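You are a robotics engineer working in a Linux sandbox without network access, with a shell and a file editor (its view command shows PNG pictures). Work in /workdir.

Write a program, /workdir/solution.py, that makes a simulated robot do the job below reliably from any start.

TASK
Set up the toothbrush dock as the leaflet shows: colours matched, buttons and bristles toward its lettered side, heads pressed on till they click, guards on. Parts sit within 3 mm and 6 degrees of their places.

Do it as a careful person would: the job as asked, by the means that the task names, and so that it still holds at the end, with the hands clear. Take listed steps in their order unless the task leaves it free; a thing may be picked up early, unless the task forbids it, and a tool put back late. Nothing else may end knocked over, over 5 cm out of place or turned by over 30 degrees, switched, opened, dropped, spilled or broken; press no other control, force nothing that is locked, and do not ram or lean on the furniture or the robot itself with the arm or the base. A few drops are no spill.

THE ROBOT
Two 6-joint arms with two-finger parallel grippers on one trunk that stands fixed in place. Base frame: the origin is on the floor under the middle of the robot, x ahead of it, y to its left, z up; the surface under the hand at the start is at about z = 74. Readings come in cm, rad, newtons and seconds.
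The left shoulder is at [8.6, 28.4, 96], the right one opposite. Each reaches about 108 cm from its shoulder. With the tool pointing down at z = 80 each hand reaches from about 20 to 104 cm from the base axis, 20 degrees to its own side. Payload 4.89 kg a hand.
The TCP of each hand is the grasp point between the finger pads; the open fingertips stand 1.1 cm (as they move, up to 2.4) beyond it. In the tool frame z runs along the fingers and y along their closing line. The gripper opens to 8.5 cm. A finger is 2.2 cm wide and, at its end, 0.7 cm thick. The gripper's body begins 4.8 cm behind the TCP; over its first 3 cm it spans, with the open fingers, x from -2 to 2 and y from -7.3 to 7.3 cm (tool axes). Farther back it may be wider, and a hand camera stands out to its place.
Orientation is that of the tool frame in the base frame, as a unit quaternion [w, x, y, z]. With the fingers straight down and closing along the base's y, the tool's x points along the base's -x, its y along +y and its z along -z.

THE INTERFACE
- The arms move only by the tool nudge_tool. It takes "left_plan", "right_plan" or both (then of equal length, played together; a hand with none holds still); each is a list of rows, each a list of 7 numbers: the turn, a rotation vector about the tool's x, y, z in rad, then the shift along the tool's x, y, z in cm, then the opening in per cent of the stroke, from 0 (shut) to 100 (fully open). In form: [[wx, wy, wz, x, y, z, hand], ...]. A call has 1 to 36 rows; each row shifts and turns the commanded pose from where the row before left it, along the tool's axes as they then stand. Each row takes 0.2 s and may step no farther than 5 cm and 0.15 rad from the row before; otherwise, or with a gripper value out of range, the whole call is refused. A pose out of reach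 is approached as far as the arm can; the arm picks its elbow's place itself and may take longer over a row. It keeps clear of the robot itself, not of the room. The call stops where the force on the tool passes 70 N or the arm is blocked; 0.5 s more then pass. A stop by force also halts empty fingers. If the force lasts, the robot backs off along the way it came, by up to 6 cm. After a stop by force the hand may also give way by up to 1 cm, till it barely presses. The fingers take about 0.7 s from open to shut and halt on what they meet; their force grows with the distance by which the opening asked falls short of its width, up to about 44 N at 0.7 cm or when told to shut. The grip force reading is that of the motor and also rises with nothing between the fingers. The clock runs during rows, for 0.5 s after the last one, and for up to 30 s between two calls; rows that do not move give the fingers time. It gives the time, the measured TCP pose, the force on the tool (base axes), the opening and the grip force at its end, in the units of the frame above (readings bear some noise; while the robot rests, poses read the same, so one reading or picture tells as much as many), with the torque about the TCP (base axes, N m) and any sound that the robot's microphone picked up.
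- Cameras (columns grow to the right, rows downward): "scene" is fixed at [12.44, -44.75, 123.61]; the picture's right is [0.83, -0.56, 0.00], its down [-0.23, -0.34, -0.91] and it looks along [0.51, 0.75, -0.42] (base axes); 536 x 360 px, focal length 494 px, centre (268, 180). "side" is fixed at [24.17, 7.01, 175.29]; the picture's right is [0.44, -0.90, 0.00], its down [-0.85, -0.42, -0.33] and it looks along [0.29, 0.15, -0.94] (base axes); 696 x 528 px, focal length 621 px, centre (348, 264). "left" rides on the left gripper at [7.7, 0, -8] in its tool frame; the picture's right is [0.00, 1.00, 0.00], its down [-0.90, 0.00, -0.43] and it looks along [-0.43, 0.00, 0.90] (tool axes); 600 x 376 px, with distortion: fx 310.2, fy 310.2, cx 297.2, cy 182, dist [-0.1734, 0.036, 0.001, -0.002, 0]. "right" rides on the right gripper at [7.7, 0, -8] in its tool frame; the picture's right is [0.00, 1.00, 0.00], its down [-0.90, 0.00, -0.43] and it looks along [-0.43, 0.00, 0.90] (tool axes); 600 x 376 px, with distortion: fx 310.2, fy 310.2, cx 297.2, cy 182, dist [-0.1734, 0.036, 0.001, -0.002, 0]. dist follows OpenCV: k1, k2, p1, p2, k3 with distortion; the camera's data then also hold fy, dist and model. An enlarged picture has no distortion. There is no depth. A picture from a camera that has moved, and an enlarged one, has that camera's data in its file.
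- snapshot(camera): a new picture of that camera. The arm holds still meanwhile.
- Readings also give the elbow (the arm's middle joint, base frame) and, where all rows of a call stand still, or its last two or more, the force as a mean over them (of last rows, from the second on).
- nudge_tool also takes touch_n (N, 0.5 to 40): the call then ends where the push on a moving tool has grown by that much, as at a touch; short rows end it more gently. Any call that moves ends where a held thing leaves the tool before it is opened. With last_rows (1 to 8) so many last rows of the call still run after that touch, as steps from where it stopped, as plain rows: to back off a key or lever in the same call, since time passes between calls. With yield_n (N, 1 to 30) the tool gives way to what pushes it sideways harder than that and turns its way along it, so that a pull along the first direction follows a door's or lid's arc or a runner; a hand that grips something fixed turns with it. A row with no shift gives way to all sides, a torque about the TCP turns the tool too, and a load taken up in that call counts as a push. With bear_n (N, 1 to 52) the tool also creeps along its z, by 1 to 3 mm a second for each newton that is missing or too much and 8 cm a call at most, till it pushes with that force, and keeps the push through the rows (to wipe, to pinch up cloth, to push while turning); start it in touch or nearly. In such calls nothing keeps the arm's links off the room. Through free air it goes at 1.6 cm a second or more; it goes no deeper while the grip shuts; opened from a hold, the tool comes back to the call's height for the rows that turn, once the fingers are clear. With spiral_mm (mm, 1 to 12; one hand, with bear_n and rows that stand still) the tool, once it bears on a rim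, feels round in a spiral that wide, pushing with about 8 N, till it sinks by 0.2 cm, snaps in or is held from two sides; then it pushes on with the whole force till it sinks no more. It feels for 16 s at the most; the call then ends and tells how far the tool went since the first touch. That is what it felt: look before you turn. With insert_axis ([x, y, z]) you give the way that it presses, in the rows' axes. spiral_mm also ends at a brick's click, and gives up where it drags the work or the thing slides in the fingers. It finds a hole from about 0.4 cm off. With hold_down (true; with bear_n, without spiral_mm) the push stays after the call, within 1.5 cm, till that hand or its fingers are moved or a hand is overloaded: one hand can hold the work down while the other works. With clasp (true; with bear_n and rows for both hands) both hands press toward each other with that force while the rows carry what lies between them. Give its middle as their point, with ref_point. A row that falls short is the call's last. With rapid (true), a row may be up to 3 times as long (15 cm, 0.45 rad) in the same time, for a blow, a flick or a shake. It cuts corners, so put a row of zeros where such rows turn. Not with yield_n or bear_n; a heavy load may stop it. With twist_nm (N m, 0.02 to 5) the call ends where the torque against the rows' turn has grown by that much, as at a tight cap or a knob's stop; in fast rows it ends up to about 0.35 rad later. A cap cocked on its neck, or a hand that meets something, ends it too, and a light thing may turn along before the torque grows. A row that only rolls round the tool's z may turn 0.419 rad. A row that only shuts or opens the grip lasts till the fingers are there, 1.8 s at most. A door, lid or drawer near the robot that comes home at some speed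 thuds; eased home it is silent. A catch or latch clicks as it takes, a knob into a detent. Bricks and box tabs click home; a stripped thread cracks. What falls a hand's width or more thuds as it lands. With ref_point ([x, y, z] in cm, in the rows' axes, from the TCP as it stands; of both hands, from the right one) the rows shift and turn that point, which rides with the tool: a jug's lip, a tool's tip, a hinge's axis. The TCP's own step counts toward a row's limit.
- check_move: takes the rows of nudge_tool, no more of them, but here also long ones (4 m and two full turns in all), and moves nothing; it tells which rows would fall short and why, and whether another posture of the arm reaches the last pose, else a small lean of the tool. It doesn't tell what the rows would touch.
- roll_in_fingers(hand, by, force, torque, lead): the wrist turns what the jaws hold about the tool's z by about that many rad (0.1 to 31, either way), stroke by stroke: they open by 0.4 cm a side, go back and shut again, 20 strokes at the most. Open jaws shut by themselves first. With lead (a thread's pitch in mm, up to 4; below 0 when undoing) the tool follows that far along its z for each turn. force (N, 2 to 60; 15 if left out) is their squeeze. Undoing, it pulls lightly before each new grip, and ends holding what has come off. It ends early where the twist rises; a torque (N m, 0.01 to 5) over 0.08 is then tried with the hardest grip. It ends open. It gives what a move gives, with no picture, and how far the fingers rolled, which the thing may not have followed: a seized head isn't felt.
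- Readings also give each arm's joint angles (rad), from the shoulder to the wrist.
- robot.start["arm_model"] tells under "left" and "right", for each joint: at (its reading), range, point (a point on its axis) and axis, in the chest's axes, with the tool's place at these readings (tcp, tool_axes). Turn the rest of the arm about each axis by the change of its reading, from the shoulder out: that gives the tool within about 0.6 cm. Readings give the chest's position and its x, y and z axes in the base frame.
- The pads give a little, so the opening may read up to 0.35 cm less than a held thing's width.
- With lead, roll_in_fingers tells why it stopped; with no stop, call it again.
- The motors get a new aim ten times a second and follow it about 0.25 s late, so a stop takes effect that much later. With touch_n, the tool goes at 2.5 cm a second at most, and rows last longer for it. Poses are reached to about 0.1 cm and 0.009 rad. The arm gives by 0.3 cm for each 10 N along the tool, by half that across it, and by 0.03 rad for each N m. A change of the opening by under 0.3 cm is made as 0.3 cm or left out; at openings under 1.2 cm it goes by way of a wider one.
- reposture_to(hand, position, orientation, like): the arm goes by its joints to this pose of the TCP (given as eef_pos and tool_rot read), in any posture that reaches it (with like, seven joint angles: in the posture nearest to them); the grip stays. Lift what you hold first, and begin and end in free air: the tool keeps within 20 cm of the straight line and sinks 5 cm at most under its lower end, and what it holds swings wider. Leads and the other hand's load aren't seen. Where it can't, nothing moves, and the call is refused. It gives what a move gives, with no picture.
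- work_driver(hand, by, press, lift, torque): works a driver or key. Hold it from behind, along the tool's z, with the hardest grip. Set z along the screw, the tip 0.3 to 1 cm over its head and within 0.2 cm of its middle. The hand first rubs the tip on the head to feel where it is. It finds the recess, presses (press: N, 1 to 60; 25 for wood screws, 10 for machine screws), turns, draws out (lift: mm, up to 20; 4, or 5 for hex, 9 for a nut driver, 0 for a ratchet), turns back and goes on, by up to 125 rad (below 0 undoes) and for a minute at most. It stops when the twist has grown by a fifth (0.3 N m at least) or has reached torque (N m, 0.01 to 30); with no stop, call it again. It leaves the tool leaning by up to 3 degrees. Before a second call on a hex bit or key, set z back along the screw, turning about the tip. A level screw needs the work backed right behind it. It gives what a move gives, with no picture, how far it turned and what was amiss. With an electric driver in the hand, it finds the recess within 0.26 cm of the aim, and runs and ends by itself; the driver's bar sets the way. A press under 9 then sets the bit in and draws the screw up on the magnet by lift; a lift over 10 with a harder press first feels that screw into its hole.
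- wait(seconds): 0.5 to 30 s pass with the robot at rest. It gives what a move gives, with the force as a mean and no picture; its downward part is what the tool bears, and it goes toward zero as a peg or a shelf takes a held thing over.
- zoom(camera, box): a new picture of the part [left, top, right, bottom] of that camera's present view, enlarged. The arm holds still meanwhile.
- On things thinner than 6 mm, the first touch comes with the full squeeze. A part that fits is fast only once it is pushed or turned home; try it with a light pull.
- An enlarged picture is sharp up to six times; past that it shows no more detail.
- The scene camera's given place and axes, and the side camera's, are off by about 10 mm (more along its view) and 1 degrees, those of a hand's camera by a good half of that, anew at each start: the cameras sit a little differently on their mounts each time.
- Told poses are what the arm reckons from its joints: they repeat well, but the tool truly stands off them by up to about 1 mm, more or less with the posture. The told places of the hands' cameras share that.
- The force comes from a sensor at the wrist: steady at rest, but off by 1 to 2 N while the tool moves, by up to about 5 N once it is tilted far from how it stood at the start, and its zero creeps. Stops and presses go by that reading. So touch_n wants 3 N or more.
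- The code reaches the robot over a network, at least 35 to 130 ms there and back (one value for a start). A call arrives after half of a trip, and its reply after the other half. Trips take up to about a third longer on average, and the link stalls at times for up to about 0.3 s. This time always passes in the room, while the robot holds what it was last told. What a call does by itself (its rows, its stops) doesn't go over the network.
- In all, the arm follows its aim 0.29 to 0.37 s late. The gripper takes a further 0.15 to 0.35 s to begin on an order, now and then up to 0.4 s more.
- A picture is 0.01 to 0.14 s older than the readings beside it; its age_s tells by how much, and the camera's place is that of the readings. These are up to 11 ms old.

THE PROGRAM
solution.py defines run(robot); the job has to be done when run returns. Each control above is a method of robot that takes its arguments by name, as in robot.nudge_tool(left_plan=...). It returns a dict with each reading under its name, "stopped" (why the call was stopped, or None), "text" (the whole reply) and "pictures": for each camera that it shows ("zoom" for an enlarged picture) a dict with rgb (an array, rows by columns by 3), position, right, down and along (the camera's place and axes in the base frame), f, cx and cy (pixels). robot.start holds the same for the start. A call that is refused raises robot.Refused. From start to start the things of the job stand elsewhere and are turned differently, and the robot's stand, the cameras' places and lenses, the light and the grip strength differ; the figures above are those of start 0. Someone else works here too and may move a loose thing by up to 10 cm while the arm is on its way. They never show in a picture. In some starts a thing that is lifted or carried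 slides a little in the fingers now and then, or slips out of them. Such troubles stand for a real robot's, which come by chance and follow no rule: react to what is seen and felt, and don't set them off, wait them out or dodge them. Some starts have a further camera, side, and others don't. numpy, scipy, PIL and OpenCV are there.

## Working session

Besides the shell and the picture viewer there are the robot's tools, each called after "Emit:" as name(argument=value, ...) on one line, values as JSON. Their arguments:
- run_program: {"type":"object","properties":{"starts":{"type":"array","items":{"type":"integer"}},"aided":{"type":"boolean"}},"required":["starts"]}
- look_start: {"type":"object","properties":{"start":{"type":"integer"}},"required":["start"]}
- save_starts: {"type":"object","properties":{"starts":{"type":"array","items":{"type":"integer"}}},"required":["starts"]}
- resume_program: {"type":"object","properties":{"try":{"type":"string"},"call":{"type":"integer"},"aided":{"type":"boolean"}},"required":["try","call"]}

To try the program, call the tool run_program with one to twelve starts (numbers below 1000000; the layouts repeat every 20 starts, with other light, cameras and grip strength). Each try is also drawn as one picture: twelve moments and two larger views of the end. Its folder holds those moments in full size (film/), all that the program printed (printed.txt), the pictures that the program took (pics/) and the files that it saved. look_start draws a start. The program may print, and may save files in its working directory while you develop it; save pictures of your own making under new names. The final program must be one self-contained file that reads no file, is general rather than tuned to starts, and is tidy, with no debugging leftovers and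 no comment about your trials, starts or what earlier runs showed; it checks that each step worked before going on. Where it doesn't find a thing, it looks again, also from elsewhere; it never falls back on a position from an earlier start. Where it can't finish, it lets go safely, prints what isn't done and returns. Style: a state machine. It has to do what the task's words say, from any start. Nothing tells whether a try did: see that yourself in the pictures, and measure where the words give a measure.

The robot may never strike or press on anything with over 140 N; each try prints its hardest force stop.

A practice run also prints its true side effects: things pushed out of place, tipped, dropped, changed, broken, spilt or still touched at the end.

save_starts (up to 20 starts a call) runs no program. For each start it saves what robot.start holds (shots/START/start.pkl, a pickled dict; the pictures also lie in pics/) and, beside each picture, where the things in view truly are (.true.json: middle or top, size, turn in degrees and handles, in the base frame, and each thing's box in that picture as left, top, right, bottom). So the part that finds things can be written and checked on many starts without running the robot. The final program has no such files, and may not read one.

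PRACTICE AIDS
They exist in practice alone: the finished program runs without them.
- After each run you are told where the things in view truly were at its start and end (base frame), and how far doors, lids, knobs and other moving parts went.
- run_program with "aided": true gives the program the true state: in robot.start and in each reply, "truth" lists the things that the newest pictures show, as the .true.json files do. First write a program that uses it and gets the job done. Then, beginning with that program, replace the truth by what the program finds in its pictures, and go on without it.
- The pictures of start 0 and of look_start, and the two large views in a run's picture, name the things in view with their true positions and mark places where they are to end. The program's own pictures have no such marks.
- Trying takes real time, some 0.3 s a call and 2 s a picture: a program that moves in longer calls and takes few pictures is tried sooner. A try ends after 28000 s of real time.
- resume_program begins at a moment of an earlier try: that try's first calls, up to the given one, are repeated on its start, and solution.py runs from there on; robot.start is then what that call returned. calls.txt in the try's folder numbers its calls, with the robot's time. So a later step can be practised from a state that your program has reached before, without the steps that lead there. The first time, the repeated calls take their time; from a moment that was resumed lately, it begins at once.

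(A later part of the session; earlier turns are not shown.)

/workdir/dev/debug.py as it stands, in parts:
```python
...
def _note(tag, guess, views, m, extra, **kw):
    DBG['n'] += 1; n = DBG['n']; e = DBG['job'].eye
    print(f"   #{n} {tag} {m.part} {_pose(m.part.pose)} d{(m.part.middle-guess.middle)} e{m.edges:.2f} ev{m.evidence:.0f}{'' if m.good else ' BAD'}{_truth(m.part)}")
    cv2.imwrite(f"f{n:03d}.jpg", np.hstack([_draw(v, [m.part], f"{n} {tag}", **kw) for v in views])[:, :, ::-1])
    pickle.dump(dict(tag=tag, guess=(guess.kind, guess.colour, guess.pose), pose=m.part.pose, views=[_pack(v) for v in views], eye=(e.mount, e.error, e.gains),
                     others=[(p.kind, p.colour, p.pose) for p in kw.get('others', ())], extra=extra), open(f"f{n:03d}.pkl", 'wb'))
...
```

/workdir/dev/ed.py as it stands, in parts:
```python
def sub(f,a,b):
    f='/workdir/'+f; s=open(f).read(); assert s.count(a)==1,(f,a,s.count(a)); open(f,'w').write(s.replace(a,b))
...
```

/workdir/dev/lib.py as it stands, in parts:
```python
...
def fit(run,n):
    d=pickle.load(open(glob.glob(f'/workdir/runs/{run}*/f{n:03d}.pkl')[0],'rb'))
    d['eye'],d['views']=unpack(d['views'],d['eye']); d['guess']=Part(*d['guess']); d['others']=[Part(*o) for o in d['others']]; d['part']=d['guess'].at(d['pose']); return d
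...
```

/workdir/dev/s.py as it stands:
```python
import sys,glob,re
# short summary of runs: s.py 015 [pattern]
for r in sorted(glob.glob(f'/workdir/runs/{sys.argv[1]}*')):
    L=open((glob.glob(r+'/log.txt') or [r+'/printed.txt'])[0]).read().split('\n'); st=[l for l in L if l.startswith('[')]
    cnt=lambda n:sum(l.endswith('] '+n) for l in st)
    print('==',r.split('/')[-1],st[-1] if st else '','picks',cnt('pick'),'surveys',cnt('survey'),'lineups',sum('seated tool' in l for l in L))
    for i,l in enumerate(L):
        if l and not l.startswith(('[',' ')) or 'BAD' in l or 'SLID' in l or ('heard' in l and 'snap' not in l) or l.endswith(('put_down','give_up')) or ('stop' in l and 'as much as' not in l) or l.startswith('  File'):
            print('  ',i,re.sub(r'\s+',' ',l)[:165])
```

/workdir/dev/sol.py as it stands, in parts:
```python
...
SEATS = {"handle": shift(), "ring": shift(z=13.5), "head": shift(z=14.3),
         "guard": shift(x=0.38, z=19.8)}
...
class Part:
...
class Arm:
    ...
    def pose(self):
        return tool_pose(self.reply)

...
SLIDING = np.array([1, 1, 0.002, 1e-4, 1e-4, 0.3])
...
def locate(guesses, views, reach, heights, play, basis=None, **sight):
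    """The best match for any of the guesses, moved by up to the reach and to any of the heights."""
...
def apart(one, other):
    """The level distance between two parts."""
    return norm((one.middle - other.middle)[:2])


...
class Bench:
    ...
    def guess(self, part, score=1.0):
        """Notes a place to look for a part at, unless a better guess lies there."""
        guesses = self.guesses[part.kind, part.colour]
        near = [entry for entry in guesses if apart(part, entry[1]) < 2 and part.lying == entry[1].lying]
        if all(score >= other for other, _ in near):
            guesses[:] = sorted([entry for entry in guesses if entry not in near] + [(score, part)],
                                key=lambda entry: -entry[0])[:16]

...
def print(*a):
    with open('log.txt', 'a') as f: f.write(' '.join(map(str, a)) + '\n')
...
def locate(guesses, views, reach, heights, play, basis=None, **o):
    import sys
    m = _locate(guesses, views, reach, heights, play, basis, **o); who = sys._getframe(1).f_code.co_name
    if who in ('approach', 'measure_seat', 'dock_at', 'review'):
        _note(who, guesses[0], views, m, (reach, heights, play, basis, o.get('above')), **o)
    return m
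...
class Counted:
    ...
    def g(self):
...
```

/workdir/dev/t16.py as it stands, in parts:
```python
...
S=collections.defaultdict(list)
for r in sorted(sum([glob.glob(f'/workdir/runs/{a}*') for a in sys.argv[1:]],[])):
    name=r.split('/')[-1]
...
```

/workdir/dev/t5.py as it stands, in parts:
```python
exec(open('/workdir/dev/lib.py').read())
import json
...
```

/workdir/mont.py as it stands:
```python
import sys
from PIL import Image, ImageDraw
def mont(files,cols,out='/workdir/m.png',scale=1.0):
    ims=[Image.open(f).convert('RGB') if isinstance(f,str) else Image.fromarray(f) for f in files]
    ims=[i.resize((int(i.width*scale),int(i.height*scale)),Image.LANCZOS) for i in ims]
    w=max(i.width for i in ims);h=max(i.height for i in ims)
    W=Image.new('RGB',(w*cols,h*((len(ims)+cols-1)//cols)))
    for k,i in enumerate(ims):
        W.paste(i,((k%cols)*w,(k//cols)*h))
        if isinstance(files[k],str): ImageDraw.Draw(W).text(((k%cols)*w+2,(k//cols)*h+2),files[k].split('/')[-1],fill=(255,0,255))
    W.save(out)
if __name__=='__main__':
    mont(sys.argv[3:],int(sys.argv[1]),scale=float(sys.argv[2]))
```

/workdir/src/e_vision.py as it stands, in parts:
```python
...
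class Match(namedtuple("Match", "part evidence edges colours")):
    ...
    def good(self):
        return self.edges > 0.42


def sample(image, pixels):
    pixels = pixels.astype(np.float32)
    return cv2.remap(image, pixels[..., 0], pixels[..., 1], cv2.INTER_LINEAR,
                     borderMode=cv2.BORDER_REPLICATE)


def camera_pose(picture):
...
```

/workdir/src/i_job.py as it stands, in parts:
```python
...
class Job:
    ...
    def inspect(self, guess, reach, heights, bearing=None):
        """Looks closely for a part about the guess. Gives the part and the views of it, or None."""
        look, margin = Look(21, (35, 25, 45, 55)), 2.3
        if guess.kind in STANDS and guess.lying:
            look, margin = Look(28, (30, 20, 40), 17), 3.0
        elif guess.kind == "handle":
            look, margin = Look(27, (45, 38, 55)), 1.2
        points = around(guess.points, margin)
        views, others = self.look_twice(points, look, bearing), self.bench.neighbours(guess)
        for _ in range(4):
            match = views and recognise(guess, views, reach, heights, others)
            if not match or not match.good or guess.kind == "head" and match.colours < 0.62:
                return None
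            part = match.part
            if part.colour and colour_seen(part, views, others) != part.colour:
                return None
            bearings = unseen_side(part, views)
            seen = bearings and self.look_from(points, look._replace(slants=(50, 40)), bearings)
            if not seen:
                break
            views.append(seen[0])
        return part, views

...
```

```bash
cd /workdir && python3 dev/s.py 021 | cut -c1-150 | grep -v -E 'injected|heard thud' | head -100
```

```text
== 021_start14 [854 t2026 cpu217] finish picks 25 surveys 5 lineups 15
   62  #17 recognise blue handle [63.75 21.5 75.88] y-144.2 t0.0 d[-0.65 0.61 0.68] e0.09 ev-90 BAD | T[-5.2 -2.1 -0.71] y-258 t0
   196  #59 recognise head [ 55.81 -21.59 73.89] y-14.1 t0.0 d[-1.14 -1.1 -0.41] e0.11 ev-12 BAD | T[1.05 4.4 0.72] y-180 t0
   275  #80 recognise head [64.59 20.46 89.59] y81.0 t0.0 d[ 0.26 -0.43 0.1 ] e0.12 ev-87 BAD | T[-11.99 -2.49 -0.08] y-256 t0
   288 [555 t1298 cpu137] put_down
   301 [579 t1381 cpu158] put_down
   338  #99 SLID guard [46.89 17.01 99.37] y103.9 t3.1 d[ 0.07 -0.02 -0.09] e0.75 ev32 | T[-0.1 0.04 0.06] y-76 t1
   403  #117 recognise guard [64.86 20.32 95.56] y160.6 t90.0 d[ 0.95 0.16 -0.62] e0.19 ev-46 BAD
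   417 [784 t1851 cpu201] put_down
   430 [806 t1907 cpu209] put_down
   460  #138 review green ring [58.34 19.65 88.72] y103.6 t0.0 d[-0.17 0.21 0.03] e0.24 ev17 BAD | T[-5.64 -1.65 -0.02] y-210 t0
   472 Not done: the ring at the green socket is not in its place.
== 021_start15 [1719 t5172 cpu1270] finish picks 13 surveys 18 lineups 10
   43  #12 recognise purple handle [55.67 10.13 75.51] y-35.6 t0.0 d[-0.2 0.55 0.31] e0.03 ev-111 BAD | T[12.18 -0.13 -0.34] y-268 t0
   237  #77 recognise head [62.59 10.31 91.5 ] y9.6 t9.5 d[0.29 0.06 1.92] e0.09 ev-53 BAD | T[-6.41 -0.37 -1.91] y-268 t0
   241  #80 recognise head [89.22 26.06 74.76] y177.2 t11.2 d[-1.86 -1.67 0.34] e0.06 ev-5 BAD | T[-29.49 -20.48 -0.13] y-90 t92
   242  #81 recognise head [91.34 28.12 74.34] y159.4 t0.0 d[-1.86 -1.07 0.03] e-0.08 ev-93 BAD | T[-31.99 -22.08 0.18] y-90 t92
   244  #83 recognise head [71.53 47.08 74.64] y175.3 t88.0 d[-0.41 0.03 -0.37] e0.23 ev61 BAD | T[-12.38 -44.75 3.76] y-90 t92
   245  #84 recognise head [71.25 46.24 75.12] y6.0 t93.3 d[-0.16 -3.1 -0.22] e0.28 ev74 BAD | T[-12.49 -36.38 3.61] y-90 t92
   246  #85 recognise head [92.99 29.7 74.71] y-142.8 t0.0 d[-2.19 -1.47 0.4 ] e-0.08 ev-87 BAD | T[-33.66 -23.43 -0.19] y-90 t92
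   247  #86 recognise head [ 72.01 -19.43 75.29] y-175.7 t90.3 d[ 1.64 -1.97 0.12] e0.22 ev-25 BAD | T[-4.06 5.47 3.37] y-190 t0
   248  #87 recognise head [85.91 0.54 75.01] y5.4 t10.2 d[ 0.89 -0.83 0.63] e0.25 ev80 BAD | T[-17.28 -17.87 -0.32] y-190 t0
   249  #88 recognise head [ 71.79 -27.61 74.93] y-134.2 t93.1 d[ 0.43 1.12 -0.41] e0.10 ev-21 BAD | T[-1.4 6.88 3.9 ] y-190 t0
   250  #89 recognise head [97.05 28.07 78.94] y-53.8 t106.4 d[ 1.78 -2.29 2.76] e0.21 ev76 BAD | T[-34.49 -21.19 0.64] y-90 t92
   251  #90 recognise head [84.67 12.61 74.45] y-21.0 t0.0 d[1.47 0.8 0.14] e0.12 ev12 BAD | T[-25.82 -6.45 0.07] y-90 t92
   252  #91 recognise head [90.93 23.02 77.52] y-35.1 t81.5 d[-0.3 -5.18 3.08] e0.02 ev-20 BAD | T[-34.54 -19.53 0.31] y-90 t92
   253  #92 recognise head [98.85 29.86 78.9 ] y-47.4 t82.4 d[-0.11 -5.7 4.4 ] e-0.00 ev-74 BAD | T[-37.48 -20.76 -1.01] y-90 t92
   291 take_stock: no head is found
   297  #102 recognise head [61.55 10.04 89.34] y152.9 t11.6 d[-1.07 -0.5 -0.28] e0.05 ev-94 BAD | T[-5.08 0.21 0.29] y-268 t0
   299  #103 recognise head [94.02 26.6 74.5 ] y-84.2 t0.0 d[-1.18 -1.62 0.19] e0.07 ev-7 BAD | T[-20.22 -15.98 15.02] y-268 t0
   300  #104 recognise head [83.31 24.97 74.28] y-57.1 t8.5 d[ 1.21 0.66 -0.09] e0.27 ev83 BAD | T[-10.11 -14.76 15.3 ] y-268 t0
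   301  #105 recognise head [68.92 -8.49 74.02] y-107.8 t0.0 d[ 0.94 -1.74 -0.28] e-0.00 ev-82 BAD | T[-9.78 14.84 0.49] y-90 t92
   302  #106 recognise head [ 73.23 -12.61 74.36] y-165.4 t95.0 d[ 2.62 0.87 -0.77] e0.29 ev22 BAD | T[-14.49 22.43 4.16] y-90 t92
   303  #107 recognise head [67.35 -8.2 73.69] y133.4 t0.0 d[-1.79 1.51 -0.62] e-0.03 ev-68 BAD | T[-8.05 14.09 0.83] y-90 t92
   304  #108 recognise head [ 73.03 -18.82 75.05] y160.4 t93.0 d[3.04 6.29 0.16] e0.38 ev98 BAD | T[-14.72 21.27 3.23] y-90 t92
   305  #109 recognise head [69.23 -3.76 74.43] y-65.5 t0.0 d[ 0.87 -1.26 0.12] e0.01 ev-113 BAD | T[-10.22 10.11 0.09] y-90 t92
   306  #110 recognise head [65.97 1.88 74.59] y92.6 t0.0 d[-1.73 1.59 0.28] e0.00 ev-130 BAD | T[-6.87 4.01 -0.07] y-90 t92
   307  #111 recognise head [83.52 16.69 75.02] y-105.1 t0.0 d[ 0.81 -1.3 0.71] e0.21 ev57 BAD | T[-9.7 -6.05 14.5 ] y-268 t0
   308  #112 recognise head [71.65 -6.73 78.48] y83.2 t87.5 d[-3.14 2.82 3.58] e0.10 ev4 BAD | T[-8.84 12.03 -0.19] y-90 t92
   309  #113 recognise head [68.21 -5.13 75.52] y7.1 t89.6 d[ 0.37 -2.16 0.39] e0.05 ev-17 BAD | T[-9.69 14.95 3. ] y-90 t92
   310  #114 recognise head [70.7 48.89 76.15] y1.5 t89.8 d[-0.9 -5.96 1.03] e0.27 ev78 BAD | T[ 2.82 -34.71 17.37] y-268 t0
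   311 take_stock: no head is found
   317  #116 recognise head [61.07 9.25 91.92] y-102.8 t0.0 d[-0.85 -0.96 2.42] e0.05 ev-140 BAD | T[-5.27 0.69 -2.41] y-268 t0
   319  #117 recognise head [64.86 29.62 74.63] y-88.5 t0.0 d[-1.59 -0.58 0.32] e0.13 ev-104 BAD | T[ -5.76 -23.32 -0.11] y-90 t92
   320  #118 recognise head [71.33 46.31 75.02] y-12.2 t82.3 d[-0.66 -2.5 0.54] e0.25 ev72 BAD | T[ 2.71 -32.19 17.85] y-268 t0
   321  #119 recognise head [91.04 27.28 74.84] y-174.1 t0.0 d[-1.38 -1.47 0.53] e-0.02 ev-67 BAD | T[-17.02 -16.88 14.68] y-268 t0
   322  #120 recognise head [ 88.14 -14.3 74.06] y-6.0 t0.0 d[ 1.66 0.95 -0.24] e0.16 ev22 BAD | T[-14.56 24.7 15.45] y-268 t0
   323  #121 recognise head [84.8 11.54 74.31] y-28.7 t0.0 d[1.6 0.42 0. ] e0.10 ev0 BAD | T[-11.24 -1.02 15.21] y-268 t0
   324  #122 recognise head [93.23 28.51 74.7 ] y-75.5 t0.0 d[-1.21 -1.74 0.39] e-0.03 ev-112 BAD | T[-19.44 -17.86 14.82] y-268 t0
   325  #123 recognise head [72.09 38.85 75.13] y-126.7 t101.1 d[ 0.49 0.59 -0.33] e0.30 ev78 BAD | T[ 1.44 -24.76 18.73] y-268 t0
   326  #124 recognise head [84.07 25.06 73.87] y-5.8 t7.0 d[ 1.36 0.11 -0.48] e0.25 ev91 BAD | T[-10.76 -14.96 15.69] y-268 t0
   328  #126 recognise head [71.53 47.1 74.65] y176.5 t87.4 d[-0.49 0.04 -0.2 ] e0.23 ev65 BAD | T[ 2.41 -40.46 18.6 ] y-268 t0
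   335  #130 approach head [72.14 42.15 74.6 ] y-173.6 t92.0 d[-0.36 -0.52 0. ] e0.28 ev21 BAD | T[ 1.66 -27.99 18.59] y-268 t0
   336 approach: the head is not where it was
   343  #132 recognise head [72.06 54.41 74.76] y167.1 t81.8 d[ 0.1 -0.13 0.62] e0.41 ev92 BAD | T[ 1.81 -40.29 17.78] y-268 t0
   344  #133 recognise head [71.34 46.3 75.04] y-10.5 t83.3 d[-0.6 -3.01 0.5 ] e0.25 ev70 BAD | T[ 2.65 -32.18 17.89] y-268 t0
   345  #134 recognise head [85.85 0.57 74.71] y6.9 t10.0 d[ 0.95 -0.65 0.32] e0.23 ev73 BAD | T[-11.84 10.3 14.89] y-268 t0
   346  #135 recognise head [84.91 11.61 74.18] y74.0 t0.0 d[ 1.24 1.11 -0.13] e0.10 ev-13 BAD | T[-11.13 -1.46 15.34] y-268 t0
   347  #136 recognise head [86.48 25.34 74.45] y-155.1 t14.9 d[-1.71 -1.51 0.02] e0.12 ev32 BAD | T[-13.19 -15.59 15.19] y-268 t0
   348  #137 recognise head [83.61 21.07 74.62] y157.7 t0.0 d[0.66 1.65 0.31] e0.19 ev34 BAD | T[ -9.56 -10.75 14.9 ] y-268 t0
   349  #138 recognise head [86.81 -9.16 74.56] y120.8 t0.0 d[0.73 1.83 0.26] e0.15 ev-13 BAD | T[-12.87 19.32 14.95] y-268 t0
   350  #139 recognise head [65.02 54.39 74.25] y98.5 t95.3 d[ 0.19 -0.47 -1.24] e0.23 ev29 BAD | T[ 5.03 -44.13 19.63] y-268 t0
   351  #140 recognise head [60.55 30.77 76.22] y-22.0 t94.8 d[-4.01 0.67 1.18] e0.29 ev108 BAD | T[ -5.2 -24.65 2.21] y-90 t92
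   352  #141 recognise head [ 56.58 -12.63 74.23] y-42.7 t0.0 d[ 1.85 -1.33 -0.08] e0.08 ev-25 BAD | T[ 2.31 18.93 0.29] y-90 t92
   353  #142 recognise head [85.24 4.85 74.7 ] y-45.3 t0.0 d[ 1.24 -1.11 0.4 ] e0.05 ev-2 BAD | T[-11.64 5.76 14.81] y-268 t0
   354  #143 recognise head [71.52 31.15 74.75] y-0.1 t90.7 d[-0.23 0.36 -0.43] e0.27 ev76 BAD | T[ 2.17 -24.53 18.82] y-268 t0
   355  #144 recognise head [99.15 31.53 76.9 ] y-78.0 t100.7 d[ 3.27 -1.95 1.07] e0.08 ev-65 BAD | T[-28.57 -22.78 17.32] y-268 t0
   356 take_stock: no head is found
   363  #146 recognise head [ 67.56 -10.29 74.22] y-54.4 t0.0 d[-0.47 -1.52 -0.09] e-0.00 ev-61 BAD | T[-8.62 16.62 0.3 ] y-90 t92
   364  #147 recognise head [67.82 -3.05 74.12] y-122.1 t16.0 d[ 1.54 -1.76 -0.38] e0.05 ev-16 BAD | T[-9.39 10.11 0.59] y-90 t92
   365  #148 recognise head [66.49 -6.22 73.77] y104.0 t13.9 d[-1.49 1.36 -0.71] e-0.06 ev-29 BAD | T[-7.11 11.24 0.92] y-90 t92
   366  #149 recognise head [83.73 25.54 74.94] y58.7 t0.0 d[1.17 1.28 0.63] e0.26 ev54 BAD | T[-10.06 -15.38 14.58] y-268 t0
   367  #150 recognise head [ 71.95 -19.07 75.72] y-128.7 t98.6 d[0.17 1.57 0.03] e0.04 ev-47 BAD | T[-11.62 21.72 3.37] y-90 t92
   368  #151 recognise head [93.4 28.04 73.91] y-162.2 t4.8 d[-1.89 -0.27 -0.42] e0.10 ev13 BAD | T[-19.5 -17.33 15.63] y-268 t0
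   369  #152 recognise head [84.16 16.48 74.64] y11.0 t8.9 d[ 1.04 -1.28 0.27] e0.20 ev62 BAD | T[-9.94 -6.07 14.94] y-268 t0
   370  #153 recognise head [ 71.55 -15.01 76.03] y28.8 t96.2 d[-1.42 -1.69 0.49] e0.04 ev-25 BAD | T[-9.35 19.19 2.9 ] y-90 t92
   371  #154 recognise head [ 87.4 -14.35 74.28] y-8.8 t10.4 d[ 1.59 -0.39 -0.14] e0.19 ev34 BAD | T[-14.48 24.79 15.35] y-268 t0
   372  #155 recognise head [ 75.19 -12.11 73.54] y148.2 t78.5 d[ 3.4 5.32 -0.4 ] e0.38 ev95 BAD | T[-15.07 21.73 3.79] y-90 t92
   373  #156 recognise head [67.27 2.25 74.38] y89.2 t0.0 d[-0.68 1.7 0.07] e-0.00 ev-120 BAD | T[-8.17 3.65 0.14] y-90 t92
   374  #157 recognise head [58.83 -2.29 74.39] y166.9 t8.3 d[-1.98 1.47 0.03] e-0.04 ev-21 BAD | T[-0.11 8.38 0.18] y-90 t92
   375  #158 recognise head [ 70.11 -13.47 73.93] y24.1 t79.7 d[ 1.04 -2.87 -0.4 ] e0.06 ev-15 BAD | T[-10.36 15.92 3.79] y-90 t92
   376  #159 recognise head [70.11 44.18 77.32] y-7.8 t94.7 d[-1.53 -3.14 1.88] e0.23 ev69 BAD | T[ 3.44 -37.53 16.51] y-268 t0
   377  #160 recognise head [ 55.45 -14.7 75.06] y-34.4 t98.0 d[ 0.77 5.11 -0.6 ] e0.32 ev96 BAD | T[ 2.85 17.19 4. ] y-90 t92
   378 take_stock: no head is found
   385  #162 recognise head [ 88.13 -15.41 74.62] y-1.3 t9.8 d[1.48 0.4 0.23] e0.23 ev58 BAD | T[-14.63 25.25 14.98] y-268 t0
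   386  #163 recognise head [67.34 31.14 74.26] y75.5 t10.9 d[ 0.78 1.94 -0.14] e-0.03 ev-49 BAD | T[ -7.88 -25.84 0.35] y-90 t92
   387  #164 recognise head [84.75 11.83 74.42] y90.5 t0.0 d[1.3 1.28 0.12] e0.10 ev11 BAD | T[-10.95 -1.63 15.09] y-268 t0
   388  #165 recognise head [83.65 25.04 73.97] y12.1 t12.7 d[ 1.39 0.19 -0.48] e0.31 ev106 BAD | T[-10.79 -15.04 15.69] y-268 t0
   389  #166 recognise head [71.69 46.17 74.01] y-22.1 t73.8 d[-0.47 -2.53 0.06] e0.23 ev61 BAD | T[ 2.52 -32.15 18.33] y-268 t0
   390  #167 recognise head [72.19 40.21 74.83] y178.4 t88.8 d[0.29 1.87 0.25] e0.37 ev94 BAD | T[ 1.65 -26.03 18.14] y-268 t0
   391  #168 recognise head [60.73 30.77 76.18] y-45.9 t94.5 d[-3.84 0.62 1.15] e0.28 ev101 BAD | T[ -5.37 -24.66 2.24] y-90 t92
   394  #171 recognise head [71.39 34.37 74.39] y-167.4 t83.2 d[ 0.21 -1.26 0.17] e0.37 ev189 BAD | T[ 2.09 -27.68 18.22] y-268 t0
   395  #172 recognise head [ 92.12 -15.97 76.68] y-75.2 t82.7 d[-1.65 0.73 2.1 ] e0.21 ev85 BAD | T[-21.98 27.04 16.29] y-268 t0
   396  #173 recognise head [83.61 19.27 74.82] y-77.5 t0.0 d[ 0.92 -1.21 0.51] e0.16 ev12 BAD | T[-9.81 -8.64 14.7 ] y-268 t0
   397  #174 recognise head [90.63 27.53 74.98] y-179.8 t0.0 d[-0.52 -1.47 0.68] e0.01 ev-77 BAD | T[-16.63 -17.13 14.53] y-268 t0
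   398  #175 recognise head [71.36 44.96 75.05] y9.3 t85.7 d[-0.68 -1.38 0.31] e0.25 ev65 BAD | T[ 2.6 -38.29 18.08] y-268 t0
   399 take_stock: no head is found
   407  #178 recognise head [71.52 54.57 74.67] y177.8 t91.4 d[-0.43 -0.02 -0.57] e0.21 ev51 BAD | T[ 2.35 -40.4 18.96] y-268 t0
   408  #179 recognise head [71.38 46.29 74.98] y-3.9 t88.5 d[-0.36 -3.06 -0.06] e0.23 ev69 BAD | T[ 2.41 -32.13 18.45] y-268 t0
   409  #180 recognise head [84.72 9.19 74.69] y-25.6 t0.0 d[ 1.27 -1.41 0.39] e0.03 ev-25 BAD | T[-11.17 1.31 14.82] y-268 t0
```

```bash
cd /workdir && grep -n -E 'green ring|INJ|\] check' runs/021_start14/log.txt | sed 's/  */ /g' | cut -c1-150 | head -12; grep -n -E 'orange ring|INJ|\] check' runs/021_start15/log.txt | sed 's/  */ /g' | cut -c1-150 | head -12; grep -n -B3 -A12 'INJECTED drop of guard' runs/021_start6/log.txt | sed 's/  */ /g' | cut -c1-150 | head -24
```

```text
55: INJECTED drop of blue handle at [57.74 39.78 96.52]
62:[138 t316 cpu27] check
107: #33 recognise green ring [45.8 44.93 74.61] y-0.0 t0.2 d[ 0.05 -0.32 0.31] e0.85 ev141 | T[-0. -0.03 -0.01] y32 t0
128: green ring cost 0.2 gap 3.5 tool [45.8 44.93 77.18] y-165.0 t0.0 rel [0. 0. 2.57]
130: #40 approach green ring [45.84 44.94 74.61] y-0.0 t0.2 d[ 0.04 0.01 -0. ] e0.92 ev72 | T[-0.05 -0.04 -0.01] y32 t0
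134: INJECTED drop of green ring at [45.8 44.97 90.5 ]
141:[288 t680 cpu62] check
142: #42 recognise green ring [58.45 19.55 88.7 ] y0.0 t0.2 d[-0.07 0.14 0. ] e0.43 ev24 | T[-11.65 -2.95 0. ] y-215 t0
252: #75 measure_seat green ringed handle [58.59 19.54 75.2 ] y103.6 t0.0 d[0.07 0.13 0. ] e0.67 ev65
255: #77 measure_seat green ringed handle [58.59 19.53 75.2 ] y103.6 t0.0 d[0.08 0.12 0. ] e0.74 ev72
268: INJECTED drop of head at [ 60.02 -1.1 104.13]
275:[527 t1176 cpu94] check
35: INJECTED drop of purple handle at [67.83 45.31 99.09]
42:[112 t242 cpu25] check
120: #42 recognise orange ring [56.15 60.47 73.96] y-0.0 t0.4 d[ 0.15 0.22 -0.34] e0.76 ev127 | T[-0.05 -0.07 0.04] y-30 t0
123: orange ring cost 0.3 gap 3.5 tool [56.15 60.47 76.53] y-150.0 t0.0 rel [0. 0. 2.56]
125: #44 approach orange ring [56.2 60.45 73.96] y-0.0 t0.4 d[ 0.04 -0.01 -0. ] e0.82 ev68 | T[-0.1 -0.06 0.04] y-30 t0
129: INJECTED drop of orange ring at [59.9 27.57 95.8 ]
136:[274 t629 cpu55] check
137: #46 recognise orange ring [61.75 9.88 88.76] y-0.0 t0.2 d[-0.17 0.11 0.05] e0.42 ev5 | T[ -0.95 18.22 -14.75] y-58 t0
230: INJECTED drop of head at [ 64.27 5.19 104.14]
237:[453 t985 cpu82] check
297:[607 t1404 cpu167] check
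317:[685 t1662 cpu233] check
332-[619 t1352 cpu113] pick
333- gap 1.76 held [-0.02 -0. -3.34] y-0.0 t0.2
334-[625 t1362 cpu113] carry
335: INJECTED drop of guard at [ 45.89 -5.66 101.92]
336- heard thud, thud [46.08, 1.25, 104.07] [-0.4, -0.1, -0.3]
337- heard thud [46.07, 1.24, 104.08] [-0.7, 0.0, -0.2]
338-carry: the held thing left the tool (injected)
339-[629 t1370 cpu113] recover
340-[633 t1375 cpu113] survey
341-[650 t1400 cpu113] find_dock
342- #108 dock_at dock [54.57 18.68 77.53] y114.7 t0.0 d[-0.03 0.02 -0. ] e0.94 ev545 | T[-0.07 -0.08 0.07] y-245 t0
343-[654 t1410 cpu116] check
344- #109 recognise guard [46.87 15.24 95.18] y-0.3 t0.0 d[ 0.64 -0.03 0.25] e0.23 ev-38 BAD | T[ 10.53 -29.64 -20.66] y-234 t0
345-[658 t1418 cpu118] take_stock
346- #110 recognise guard [ 51.63 -19.25 74.55] y179.2 t0.0 d[-0.01 0.01 -0.02] e0.84 ev130 | T[-0.13 -0.05 -0.03] y-181 t0
347- #111 recognise guard [ 60.63 -14.24 74.57] y104.1 t0.0 d[-0. -0. 0.04] e0.77 ev122 | T[-0.13 -0.06 -0.04] y-256 t0
```

```bash
cd /workdir && cat > dev/t19.py <<'E'
exec(open('/workdir/dev/lib.py').read())
import re
T=[];F=[]
for r in sorted(sum([glob.glob(f'/workdir/runs/{a}*') for a in sys.argv[1:]],[])):
    name=r.split('/')[-1]
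    for l in open((glob.glob(r+'/log.txt') or [r+'/printed.txt'])[0]):
        m=re.match(r'\s+#(\d+) (recognise) (?:\w+ )*?(ring) .* e(\S+) ev(\S+)( BAD)?(?: \| T\[(.*?)\])?',l)
        if not m: continue
        d=fit(name,int(m[1])); g=d['guess']
        if g.floor<85: continue
        others=[o for o in d['others'] if apart(o,g)>1]; base=g.pose@inv(SEATS['ring'])
        ms=[locate([Part(k,g.colour,base)],d['views'],.4,(0,),SLIDING*(1,1,1,1,1,1e-3),others=others,above=g.floor-.5) for k in ('ringed handle','handle')]
        ok=m[7] and norm(np.array(m[7].split(),float))<.5
        (T if ok else F).append((round(ms[0].edges-ms[1].edges,2),round(ms[0].edges,2),round(ms[1].edges,2),float(m[4]),name[1:].replace('_start','/')+'#'+m[1]))
f=lambda L:print(' '.join(f"{a:.2f}({b:.2f}/{c:.2f} e{e} {n})" for a,b,c,e,n in L))
print(len(T)); f(sorted(T)[:6]); f(sorted(T,key=lambda x:x[3])[:4]); print('false'); f(sorted(F))
E
python3 dev/t19.py 019 020 021
```

```text
57
0.03(0.61/0.58 e0.83 20/8#44) 0.03(0.65/0.62 e0.87 21/6#65) 0.04(0.66/0.63 e0.86 21/3#67) 0.06(0.63/0.57 e0.88 20/10#56) 0.06(0.63/0.58 e0.83 21/3#48) 0.06(0.65/0.58 e0.77 20/10#50)
0.13(0.68/0.55 e0.69 19/2#97) 0.09(0.65/0.56 e0.69 20/7#42) 0.09(0.67/0.58 e0.69 21/14#53) 0.12(0.69/0.57 e0.71 19/1#61)
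false
-0.43(0.32/0.75 e0.28 21/3#51) -0.41(0.32/0.74 e0.42 21/15#46) -0.34(0.35/0.68 e0.34 19/2#74) -0.31(0.41/0.71 e0.33 19/1#45) -0.22(0.43/0.65 e0.43 21/14#42) 0.07(0.64/0.57 e0.84 21/3#52) 0.07(0.66/0.60 e0.87 21/3#53)
```

```bash
cd /workdir && python3 - <<'E'
exec(open('dev/ed.py').read())
sub('src/e_vision.py','''        return self.edges > 0.42
''','''        return self.edges > 0.42

    @property
    def sure(self):
        """Small parts, and a head that lies, are easily taken for a rim or the like."""
        if self.part.kind == "head":
            return self.edges > (0.53 if self.part.lying else 0.42) and self.colours > 0.62
        return self.edges > (0.42 if self.part.kind == "handle" else 0.56)
''')
sub('src/i_job.py','''            if not match or not match.good or guess.kind == "head" and match.colours < 0.62:''','''            if not match or not match.sure:''')
sub('dev/debug.py',"'' if m.good else ' BAD'","'' if (m.sure if tag == 'recognise' else m.good) else ' BAD'")
sub('dev/s.py',"if l and not l.startswith(('[',' ')) or 'BAD' in l or 'SLID' in l or","if l and not l.startswith(('[',' ')) or 'BAD' in l and ('recognise' not in l or float(re.search(r' e(\\S+)',l)[1])>.45) or")
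sub('dev/s.py',"('heard' in l and 'snap' not in l) or ","")
sub('dev/s.py',"('stop' in l and 'as much as' not in l)","('stop ' in l and 'as much as' not in l and 'left the tool' not in l)")
sub('dev/s.py',"[:165])","[:120])")
sub('dev/s.py',"    for i,l in enumerate(L):\n","    n=0\n    for i,l in enumerate(L):\n")
sub('dev/s.py',"            print('  ',i,","            n+=1\n            if n<15: print('  ',i,")
E
./build.sh dev/debug.py && python3 dev/s.py 021_start14
```

```text
== 021_start14 [854 t2026 cpu217] finish picks 25 surveys 5 lineups 15
   56 carry: the held thing left the tool (injected)
   135 carry: the held thing left the tool (injected)
   269 carry: the held thing left the tool (injected)
   288 [555 t1298 cpu137] put_down
   301 [579 t1381 cpu158] put_down
   397 carry: the held thing left the tool (injected)
   417 [784 t1851 cpu201] put_down
   430 [806 t1907 cpu209] put_down
   460  #138 review green ring [58.34 19.65 88.72] y103.6 t0.0 d[-0.17 0.21 0.03] e0.24 ev17 BAD | T[-5.64 -1.65 -0.02] y-210 t
   472 Not done: the ring at the green socket is not in its place.
```

Emit:
run_program(starts=[32,36,37,38,39,20,21,22], aided=true)

```text
start 32: the program ran to its end; ended at 2587 s after 1223 calls; force stops 6, the hardest at 82 N; side effects: none; picture: runs/022_start32/film.png
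truly, at the start (base frame, cm): toothbrush dock middle [60.7, 13.8, 75.8], turned -4.0 degrees; blue toothbrush handle middle [67.8, 44.7, 82.7], turned -90.0 degrees; blue marker ring middle [62.2, 40.3, 75.0], turned -18.0 degrees; bristle guard middle [56.3, -6.3, 75.7], turned 180.0 degrees; green toothbrush handle middle [67.8, 55.9, 82.7], turned -90.0 degrees; green marker ring middle [66.3, 33.6, 74.4], turned -84.0 degrees; bristle guard middle [63.6, -19.6, 75.7], turned 166.0 degrees; orange toothbrush handle middle [67.8, 39.1, 82.7], turned -90.0 degrees; orange marker ring middle [49.4, 60.7, 74.4], turned 130.0 degrees; bristle guard middle [70.5, -13.4, 75.7], turned 11.0 degrees; purple toothbrush handle middle [67.8, 50.3, 82.7], turned -90.0 degrees; purple marker ring middle [59.1, 46.1, 75.0], turned 73.0 degrees; bristle guard middle [60.4, -8.4, 75.7], turned -165.0 degrees; brush head middle [64.4, -1.6, 78.4], turned -81.0 degrees; brush head middle [65.2, -6.9, 78.4], turned -81.0 degrees; brush head middle [66.0, -12.3, 78.4], turned -81.0 degrees
truly, at the end (base frame, cm): toothbrush dock middle [60.7, 13.8, 75.8], turned -4.0 degrees; blue toothbrush handle middle [51.7, 14.4, 83.3], turned -2.0 degrees; blue marker ring middle [51.7, 14.4, 89.1], turned -99.0 degrees; bristle guard middle [56.3, -6.3, 75.7], turned 180.0 degrees; green toothbrush handle middle [57.7, 14.0, 83.3], turned -3.0 degrees; green marker ring middle [57.7, 14.0, 89.1], turned 168.0 degrees; bristle guard middle [63.6, -19.6, 75.7], turned 166.0 degrees; orange toothbrush handle middle [63.6, 13.6, 83.3], turned -2.0 degrees; orange marker ring middle [63.6, 13.7, 89.1], turned 95.0 degrees; bristle guard middle [70.5, -13.4, 75.7], turned 11.0 degrees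; purple toothbrush handle middle [69.7, 13.2, 83.3], turned -1.0 degrees; purple marker ring middle [69.7, 13.3, 89.1], turned 38.0 degrees; bristle guard middle [60.4, -8.4, 75.7], turned -165.0 degrees; brush head middle [64.4, -1.6, 78.4], turned -81.0 degrees; brush head middle [65.2, -6.9, 78.4], turned -81.0 degrees; brush head middle [66.0, -12.3, 78.4], turned -81.0 degrees

start 36: the program ran to its end; ended at 1287 s after 567 calls; force stops 0; side effects: none; picture: runs/022_start36/film.png
truly, at the start (base frame, cm): toothbrush dock middle [65.5, 18.8, 75.8], turned 127.0 degrees; blue toothbrush handle middle [67.8, 44.7, 82.7], turned -90.0 degrees; blue marker ring middle [61.1, 33.9, 74.4], turned -161.0 degrees; bristle guard middle [63.8, -2.3, 75.7], turned 133.0 degrees; green toothbrush handle middle [67.8, 55.9, 82.7], turned -90.0 degrees; green marker ring middle [54.8, 48.9, 75.0], turned -146.0 degrees; bristle guard middle [58.3, -1.3, 75.7], turned -168.0 degrees; orange toothbrush handle middle [67.8, 39.1, 82.7], turned -90.0 degrees; orange marker ring middle [47.6, 55.5, 74.4], turned -12.0 degrees; bristle guard middle [64.6, -18.5, 75.7], turned -21.0 degrees; purple toothbrush handle middle [67.8, 50.3, 82.7], turned -90.0 degrees; purple marker ring middle [63.5, 40.2, 75.0], turned -160.0 degrees; bristle guard middle [63.8, -12.2, 75.7], turned -84.0 degrees; brush head middle [67.7, -1.1, 78.4], turned -86.0 degrees; brush head middle [68.1, -6.5, 78.4], turned -86.0 degrees; brush head middle [68.5, -11.8, 78.4], turned -86.0 degrees
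truly, at the end (base frame, cm): toothbrush dock middle [65.5, 18.8, 75.8], turned 127.0 degrees; blue toothbrush handle middle [70.9, 11.6, 83.3], turned 126.0 degrees; blue marker ring middle [71.0, 11.6, 89.1], turned -80.0 degrees; bristle guard middle [64.1, 21.3, 96.2], turned 127.0 degrees; green toothbrush handle middle [67.3, 16.4, 83.3], turned 125.0 degrees; green marker ring middle [67.3, 16.3, 89.1], turned -154.0 degrees; bristle guard middle [71.2, 11.8, 96.1], turned 127.0 degrees; orange toothbrush handle middle [63.7, 21.1, 83.3], turned 126.0 degrees; orange marker ring middle [63.7, 21.1, 89.1], turned -21.0 degrees; bristle guard middle [67.6, 16.6, 96.2], turned -53.0 degrees; purple toothbrush handle middle [60.1, 26.0, 83.3], turned 125.0 degrees; purple marker ring middle [60.1, 25.9, 89.1], turned -169.0 degrees; bristle guard middle [60.4, 26.1, 96.2], turned -53.0 degrees; brush head middle [71.1, 11.7, 93.3], turned 127.0 degrees; brush head middle [67.4, 16.5, 93.3], turned 127.0 degrees; brush head middle [63.9, 21.3, 93.3], turned 127.0 degrees

start 37: the program ran to its end; ended at 1867 s after 808 calls; force stops 0; side effects: none; picture: runs/022_start37/film.png
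truly, at the start (base frame, cm): toothbrush dock middle [57.6, 20.1, 75.8], turned 23.0 degrees; blue toothbrush handle middle [67.7, 44.6, 82.7], turned -90.0 degrees; blue marker ring middle [56.3, 40.7, 75.0], turned 76.0 degrees; bristle guard middle [53.8, 5.6, 75.0], turned -141.0 degrees; green toothbrush handle middle [67.7, 55.8, 82.7], turned -90.0 degrees; green marker ring middle [62.7, 33.8, 74.4], turned 37.0 degrees; bristle guard middle [65.1, -18.2, 75.7], turned -27.0 degrees; orange toothbrush handle middle [67.7, 39.0, 82.7], turned -90.0 degrees; orange marker ring middle [60.7, 58.4, 75.0], turned 137.0 degrees; bristle guard middle [57.0, -15.5, 75.7], turned 125.0 degrees; purple toothbrush handle middle [67.7, 50.2, 82.7], turned -90.0 degrees; purple marker ring middle [59.9, 45.6, 75.0], turned -78.0 degrees; bristle guard middle [60.5, -3.0, 75.7], turned -16.0 degrees; brush head middle [70.0, -2.7, 78.4], turned -96.0 degrees; brush head middle [69.5, -8.0, 78.4], turned -96.0 degrees; brush head middle [69.0, -13.4, 78.4], turned -96.0 degrees
truly, at the end (base frame, cm): toothbrush dock middle [57.6, 20.1, 75.8], turned 24.0 degrees; blue toothbrush handle middle [49.4, 16.5, 83.3], turned 22.0 degrees; blue marker ring middle [49.4, 16.5, 89.1], turned 61.0 degrees; bristle guard middle [55.0, 18.4, 96.1], turned 24.0 degrees; green toothbrush handle middle [54.8, 18.8, 83.3], turned 22.0 degrees; green marker ring middle [54.9, 18.8, 89.1], turned 128.0 degrees; bristle guard middle [60.5, 20.9, 96.1], turned 24.0 degrees; orange toothbrush handle middle [60.3, 21.2, 83.3], turned 22.0 degrees; orange marker ring middle [60.4, 21.2, 89.1], turned 39.0 degrees; bristle guard middle [49.5, 16.2, 96.2], turned 23.0 degrees; purple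 toothbrush handle middle [65.9, 23.7, 83.3], turned 23.0 degrees; purple marker ring middle [66.0, 23.7, 89.1], turned -99.0 degrees; bristle guard middle [66.0, 23.3, 96.2], turned 24.0 degrees; brush head middle [66.0, 23.5, 93.3], turned 24.0 degrees; brush head middle [54.9, 18.6, 93.3], turned 24.0 degrees; brush head middle [60.4, 21.0, 93.3], turned 24.0 degrees

start 38: the program ran to its end; ended at 1260 s after 547 calls; force stops 0; side effects: none; picture: runs/022_start38/film.png
truly, at the start (base frame, cm): toothbrush dock middle [52.8, 10.0, 75.8], turned 32.0 degrees; blue toothbrush handle middle [57.8, 34.7, 82.7], turned -90.0 degrees; blue marker ring middle [53.2, 31.3, 75.0], turned 30.0 degrees; bristle guard middle [50.1, -17.6, 75.7], turned -121.0 degrees; green toothbrush handle middle [57.8, 45.9, 82.7], turned -90.0 degrees; green marker ring middle [52.0, 27.0, 75.0], turned -171.0 degrees; bristle guard middle [53.5, -27.5, 75.7], turned -55.0 degrees; orange toothbrush handle middle [57.8, 29.1, 82.7], turned -90.0 degrees; orange marker ring middle [46.7, 53.0, 74.4], turned -4.0 degrees; bristle guard middle [45.1, -19.2, 75.7], turned -28.0 degrees; purple toothbrush handle middle [57.8, 40.3, 82.7], turned -90.0 degrees; purple marker ring middle [46.0, 30.3, 75.0], turned 80.0 degrees; bristle guard middle [45.4, -24.4, 75.7], turned 25.0 degrees; brush head middle [56.7, -11.9, 78.4], turned -85.0 degrees; brush head middle [57.2, -17.3, 78.4], turned -85.0 degrees; brush head middle [57.7, -22.7, 78.4], turned -85.0 degrees
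truly, at the end (base frame, cm): toothbrush dock middle [52.8, 10.0, 75.8], turned 32.0 degrees; blue toothbrush handle middle [45.1, 5.3, 83.3], turned 32.0 degrees; blue marker ring middle [45.1, 5.2, 89.1], turned 61.0 degrees; bristle guard middle [45.2, 4.9, 96.2], turned -148.0 degrees; green toothbrush handle middle [50.2, 8.4, 83.3], turned 32.0 degrees; green marker ring middle [50.2, 8.5, 89.1], turned -109.0 degrees; bristle guard middle [50.3, 8.1, 96.2], turned -149.0 degrees; orange toothbrush handle middle [55.3, 11.6, 83.3], turned 31.0 degrees; orange marker ring middle [55.3, 11.6, 89.1], turned -62.0 degrees; bristle guard middle [60.6, 14.4, 96.2], turned 31.0 degrees; purple toothbrush handle middle [60.5, 14.8, 83.3], turned 34.0 degrees; purple marker ring middle [60.5, 14.7, 89.1], turned 51.0 degrees; bristle guard middle [55.5, 11.3, 96.2], turned 31.0 degrees; brush head middle [50.3, 8.2, 93.3], turned 31.0 degrees; brush head middle [55.4, 11.4, 93.3], turned 31.0 degrees; brush head middle [60.6, 14.6, 93.3], turned 31.0 degrees

start 39: the program ran to its end; ended at 1211 s after 546 calls; force stops 0; side effects: none; picture: runs/022_start39/film.png
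truly, at the start (base frame, cm): toothbrush dock middle [66.3, 20.4, 75.8], turned 7.0 degrees; blue toothbrush handle middle [67.8, 49.7, 82.7], turned -90.0 degrees; blue marker ring middle [61.5, 48.5, 75.0], turned 9.0 degrees; bristle guard middle [59.2, -7.0, 75.7], turned 3.0 degrees; green toothbrush handle middle [67.8, 60.9, 82.7], turned -90.0 degrees; green marker ring middle [67.6, 38.7, 74.4], turned 47.0 degrees; bristle guard middle [57.8, -1.9, 75.7], turned -87.0 degrees; orange toothbrush handle middle [67.8, 44.1, 82.7], turned -90.0 degrees; orange marker ring middle [54.3, 67.8, 74.4], turned 42.0 degrees; bristle guard middle [70.6, 3.3, 75.7], turned -99.0 degrees; purple toothbrush handle middle [67.8, 55.3, 82.7], turned -90.0 degrees; purple marker ring middle [54.9, 46.1, 75.0], turned 150.0 degrees; bristle guard middle [62.5, 0.9, 75.7], turned -138.0 degrees; brush head middle [66.9, 3.9, 78.4], turned -87.0 degrees; brush head middle [67.1, -1.5, 78.4], turned -87.0 degrees; brush head middle [67.4, -6.9, 78.4], turned -87.0 degrees
truly, at the end (base frame, cm): toothbrush dock middle [66.3, 20.4, 75.8], turned 7.0 degrees; blue toothbrush handle middle [57.3, 19.2, 83.3], turned 8.0 degrees; blue marker ring middle [57.4, 19.2, 89.1], turned -44.0 degrees; bristle guard middle [75.2, 21.1, 96.2], turned 8.0 degrees; green toothbrush handle middle [63.3, 20.0, 83.3], turned 7.0 degrees; green marker ring middle [63.2, 20.0, 89.1], turned -52.0 degrees; bristle guard middle [57.4, 18.9, 96.1], turned -173.0 degrees; orange toothbrush handle middle [69.3, 20.7, 83.3], turned 7.0 degrees; orange marker ring middle [69.3, 20.7, 89.1], turned -61.0 degrees; bristle guard middle [69.4, 20.4, 96.2], turned -173.0 degrees; purple toothbrush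 handle middle [75.2, 21.5, 83.3], turned 8.0 degrees; purple marker ring middle [75.2, 21.5, 89.1], turned 142.0 degrees; bristle guard middle [63.4, 19.6, 96.1], turned -173.0 degrees; brush head middle [75.2, 21.3, 93.3], turned 8.0 degrees; brush head middle [63.3, 19.8, 93.3], turned 8.0 degrees; brush head middle [69.3, 20.5, 93.3], turned 7.0 degrees

start 20: the program ran to its end; ended at 1249 s after 551 calls; force stops 0; side effects: none; picture: runs/022_start20/film.png
truly, at the start (base frame, cm): toothbrush dock middle [53.1, 22.4, 75.8], turned -3.0 degrees; blue toothbrush handle middle [59.2, 48.6, 82.7], turned -96.0 degrees; blue marker ring middle [46.8, 53.5, 75.0], turned -128.0 degrees; bristle guard middle [60.2, -3.5, 75.7], turned -143.0 degrees; green toothbrush handle middle [60.3, 59.7, 82.7], turned -96.0 degrees; green marker ring middle [56.0, 53.3, 75.0], turned -102.0 degrees; bristle guard middle [51.9, 2.4, 75.7], turned 1.0 degrees; orange toothbrush handle middle [58.6, 43.0, 82.7], turned -96.0 degrees; orange marker ring middle [58.4, 71.8, 74.4], turned -109.0 degrees; bristle guard middle [55.1, -5.6, 75.7], turned -169.0 degrees; purple toothbrush handle middle [59.8, 54.1, 82.7], turned -96.0 degrees; purple marker ring middle [51.5, 52.8, 75.0], turned 138.0 degrees; bristle guard middle [60.1, 2.9, 75.7], turned -58.0 degrees; brush head middle [64.5, 3.7, 78.4], turned -89.0 degrees; brush head middle [64.7, -1.7, 78.4], turned -89.0 degrees; brush head middle [64.8, -7.1, 78.4], turned -89.0 degrees
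truly, at the end (base frame, cm): toothbrush dock middle [53.1, 22.4, 75.8], turned -3.0 degrees; blue toothbrush handle middle [44.0, 22.9, 83.3], turned -3.0 degrees; blue marker ring middle [44.0, 22.8, 89.1], turned -131.0 degrees; bristle guard middle [56.1, 21.7, 96.2], turned 177.0 degrees; green toothbrush handle middle [50.0, 22.6, 83.3], turned -3.0 degrees; green marker ring middle [50.1, 22.5, 89.1], turned -105.0 degrees; bristle guard middle [44.0, 22.5, 96.2], turned -3.0 degrees; orange toothbrush handle middle [56.1, 22.2, 83.3], turned -4.0 degrees; orange marker ring middle [56.1, 22.2, 89.1], turned -158.0 degrees; bristle guard middle [62.1, 21.5, 96.2], turned 177.0 degrees; purple toothbrush handle middle [62.1, 21.9, 83.3], turned -4.0 degrees; purple marker ring middle [62.1, 21.9, 89.1], turned 104.0 degrees; bristle guard middle [50.0, 22.2, 96.2], turned -2.0 degrees; brush head middle [62.1, 21.7, 93.3], turned -4.0 degrees; brush head middle [56.1, 22.0, 93.3], turned -3.0 degrees; brush head middle [50.0, 22.3, 93.3], turned -3.0 degrees

start 21: the program ran to its end; ended at 1286 s after 566 calls; force stops 0; side effects: none; picture: runs/022_start21/film.png
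truly, at the start (base frame, cm): toothbrush dock middle [54.1, 24.0, 75.8], turned -180.0 degrees; blue toothbrush handle middle [62.8, 39.7, 82.7], turned -90.0 degrees; blue marker ring middle [52.4, 44.4, 75.0], turned -69.0 degrees; bristle guard middle [54.6, -24.9, 75.7], turned 50.0 degrees; green toothbrush handle middle [62.8, 50.9, 82.7], turned -90.0 degrees; green marker ring middle [58.6, 39.8, 75.0], turned -85.0 degrees; bristle guard middle [53.0, -6.1, 75.7], turned -127.0 degrees; orange toothbrush handle middle [62.8, 34.1, 82.7], turned -90.0 degrees; orange marker ring middle [57.2, 60.9, 74.4], turned -65.0 degrees; bristle guard middle [50.1, -21.4, 75.7], turned 165.0 degrees; purple toothbrush handle middle [62.8, 45.3, 82.7], turned -90.0 degrees; purple marker ring middle [50.4, 38.3, 75.0], turned 175.0 degrees; bristle guard middle [51.1, -10.0, 75.7], turned 162.0 degrees; brush head middle [64.2, -7.2, 78.4], turned -96.0 degrees; brush head middle [63.6, -12.5, 78.4], turned -96.0 degrees; brush head middle [63.1, -17.9, 78.4], turned -96.0 degrees
truly, at the end (base frame, cm): toothbrush dock middle [54.1, 24.0, 75.8], turned -180.0 degrees; blue toothbrush handle middle [63.1, 24.1, 83.3], turned 180.0 degrees; blue marker ring middle [63.1, 24.1, 89.1], turned -82.0 degrees; bristle guard middle [45.1, 24.5, 96.2], turned 1.0 degrees; green toothbrush handle middle [57.1, 24.0, 83.3], turned -178.0 degrees; green marker ring middle [57.2, 24.0, 89.1], turned -83.0 degrees; bristle guard middle [57.1, 24.4, 96.2], turned -180.0 degrees; orange toothbrush handle middle [51.0, 24.0, 83.3], turned -180.0 degrees; orange marker ring middle [51.0, 24.0, 89.1], turned -79.0 degrees; bristle guard middle [63.1, 24.4, 96.2], turned -180.0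 degrees; purple toothbrush handle middle [45.0, 24.0, 83.3], turned 179.0 degrees; purple marker ring middle [44.9, 24.0, 89.1], turned 175.0 degrees; bristle guard middle [51.0, 24.5, 96.2], turned -180.0 degrees; brush head middle [45.0, 24.2, 93.3], turned -179.0 degrees; brush head middle [51.0, 24.3, 93.3], turned -180.0 degrees; brush head middle [57.1, 24.2, 93.3], turned -179.0 degrees

start 22: the program ran to its end; ended at 1202 s after 556 calls; force stops 0; side effects: none; picture: runs/022_start22/film.png
truly, at the start (base frame, cm): toothbrush dock middle [68.0, 19.6, 75.8], turned 138.0 degrees; blue toothbrush handle middle [72.8, 44.7, 82.7], turned -90.0 degrees; blue marker ring middle [68.5, 57.1, 75.0], turned -165.0 degrees; bristle guard middle [58.2, -9.1, 75.7], turned 95.0 degrees; green toothbrush handle middle [72.8, 55.9, 82.7], turned -90.0 degrees; green marker ring middle [67.4, 40.7, 75.0], turned -2.0 degrees; bristle guard middle [64.3, -18.5, 75.7], turned -120.0 degrees; orange toothbrush handle middle [72.8, 39.1, 82.7], turned -90.0 degrees; orange marker ring middle [55.4, 51.8, 74.4], turned 77.0 degrees; bristle guard middle [66.0, -4.7, 75.7], turned 23.0 degrees; purple toothbrush handle middle [72.8, 50.3, 82.7], turned -90.0 degrees; purple marker ring middle [69.0, 51.1, 75.0], turned -80.0 degrees; bristle guard middle [75.6, -4.5, 75.7], turned -74.0 degrees; brush head middle [72.3, -1.8, 78.4], turned -100.0 degrees; brush head middle [71.3, -7.1, 78.4], turned -100.0 degrees; brush head middle [70.4, -12.4, 78.4], turned -100.0 degrees
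truly, at the end (base frame, cm): toothbrush dock middle [68.0, 19.6, 75.8], turned 138.0 degrees; blue toothbrush handle middle [74.7, 13.7, 83.3], turned 139.0 degrees; blue marker ring middle [74.7, 13.7, 89.1], turned -131.0 degrees; bristle guard middle [66.0, 21.9, 96.2], turned 138.0 degrees; green toothbrush handle middle [70.3, 17.6, 83.3], turned 138.0 degrees; green marker ring middle [70.2, 17.6, 89.1], turned -28.0 degrees; bristle guard middle [75.0, 13.9, 96.2], turned -42.0 degrees; orange toothbrush handle middle [65.8, 21.7, 83.3], turned 137.0 degrees; orange marker ring middle [65.8, 21.7, 89.1], turned 65.0 degrees; bristle guard middle [61.5, 25.8, 96.2], turned 138.0 degrees; purple toothbrush handle middle [61.3, 25.5, 83.3], turned 139.0 degrees; purple marker ring middle [61.3, 25.5, 89.1], turned -75.0 degrees; bristle guard middle [70.6, 18.0, 96.2], turned -42.0 degrees; brush head middle [74.8, 13.8, 93.3], turned 138.0 degrees; brush head middle [70.4, 17.8, 93.3], turned 138.0 degrees; brush head middle [65.9, 21.8, 93.3], turned 138.0 degrees
```

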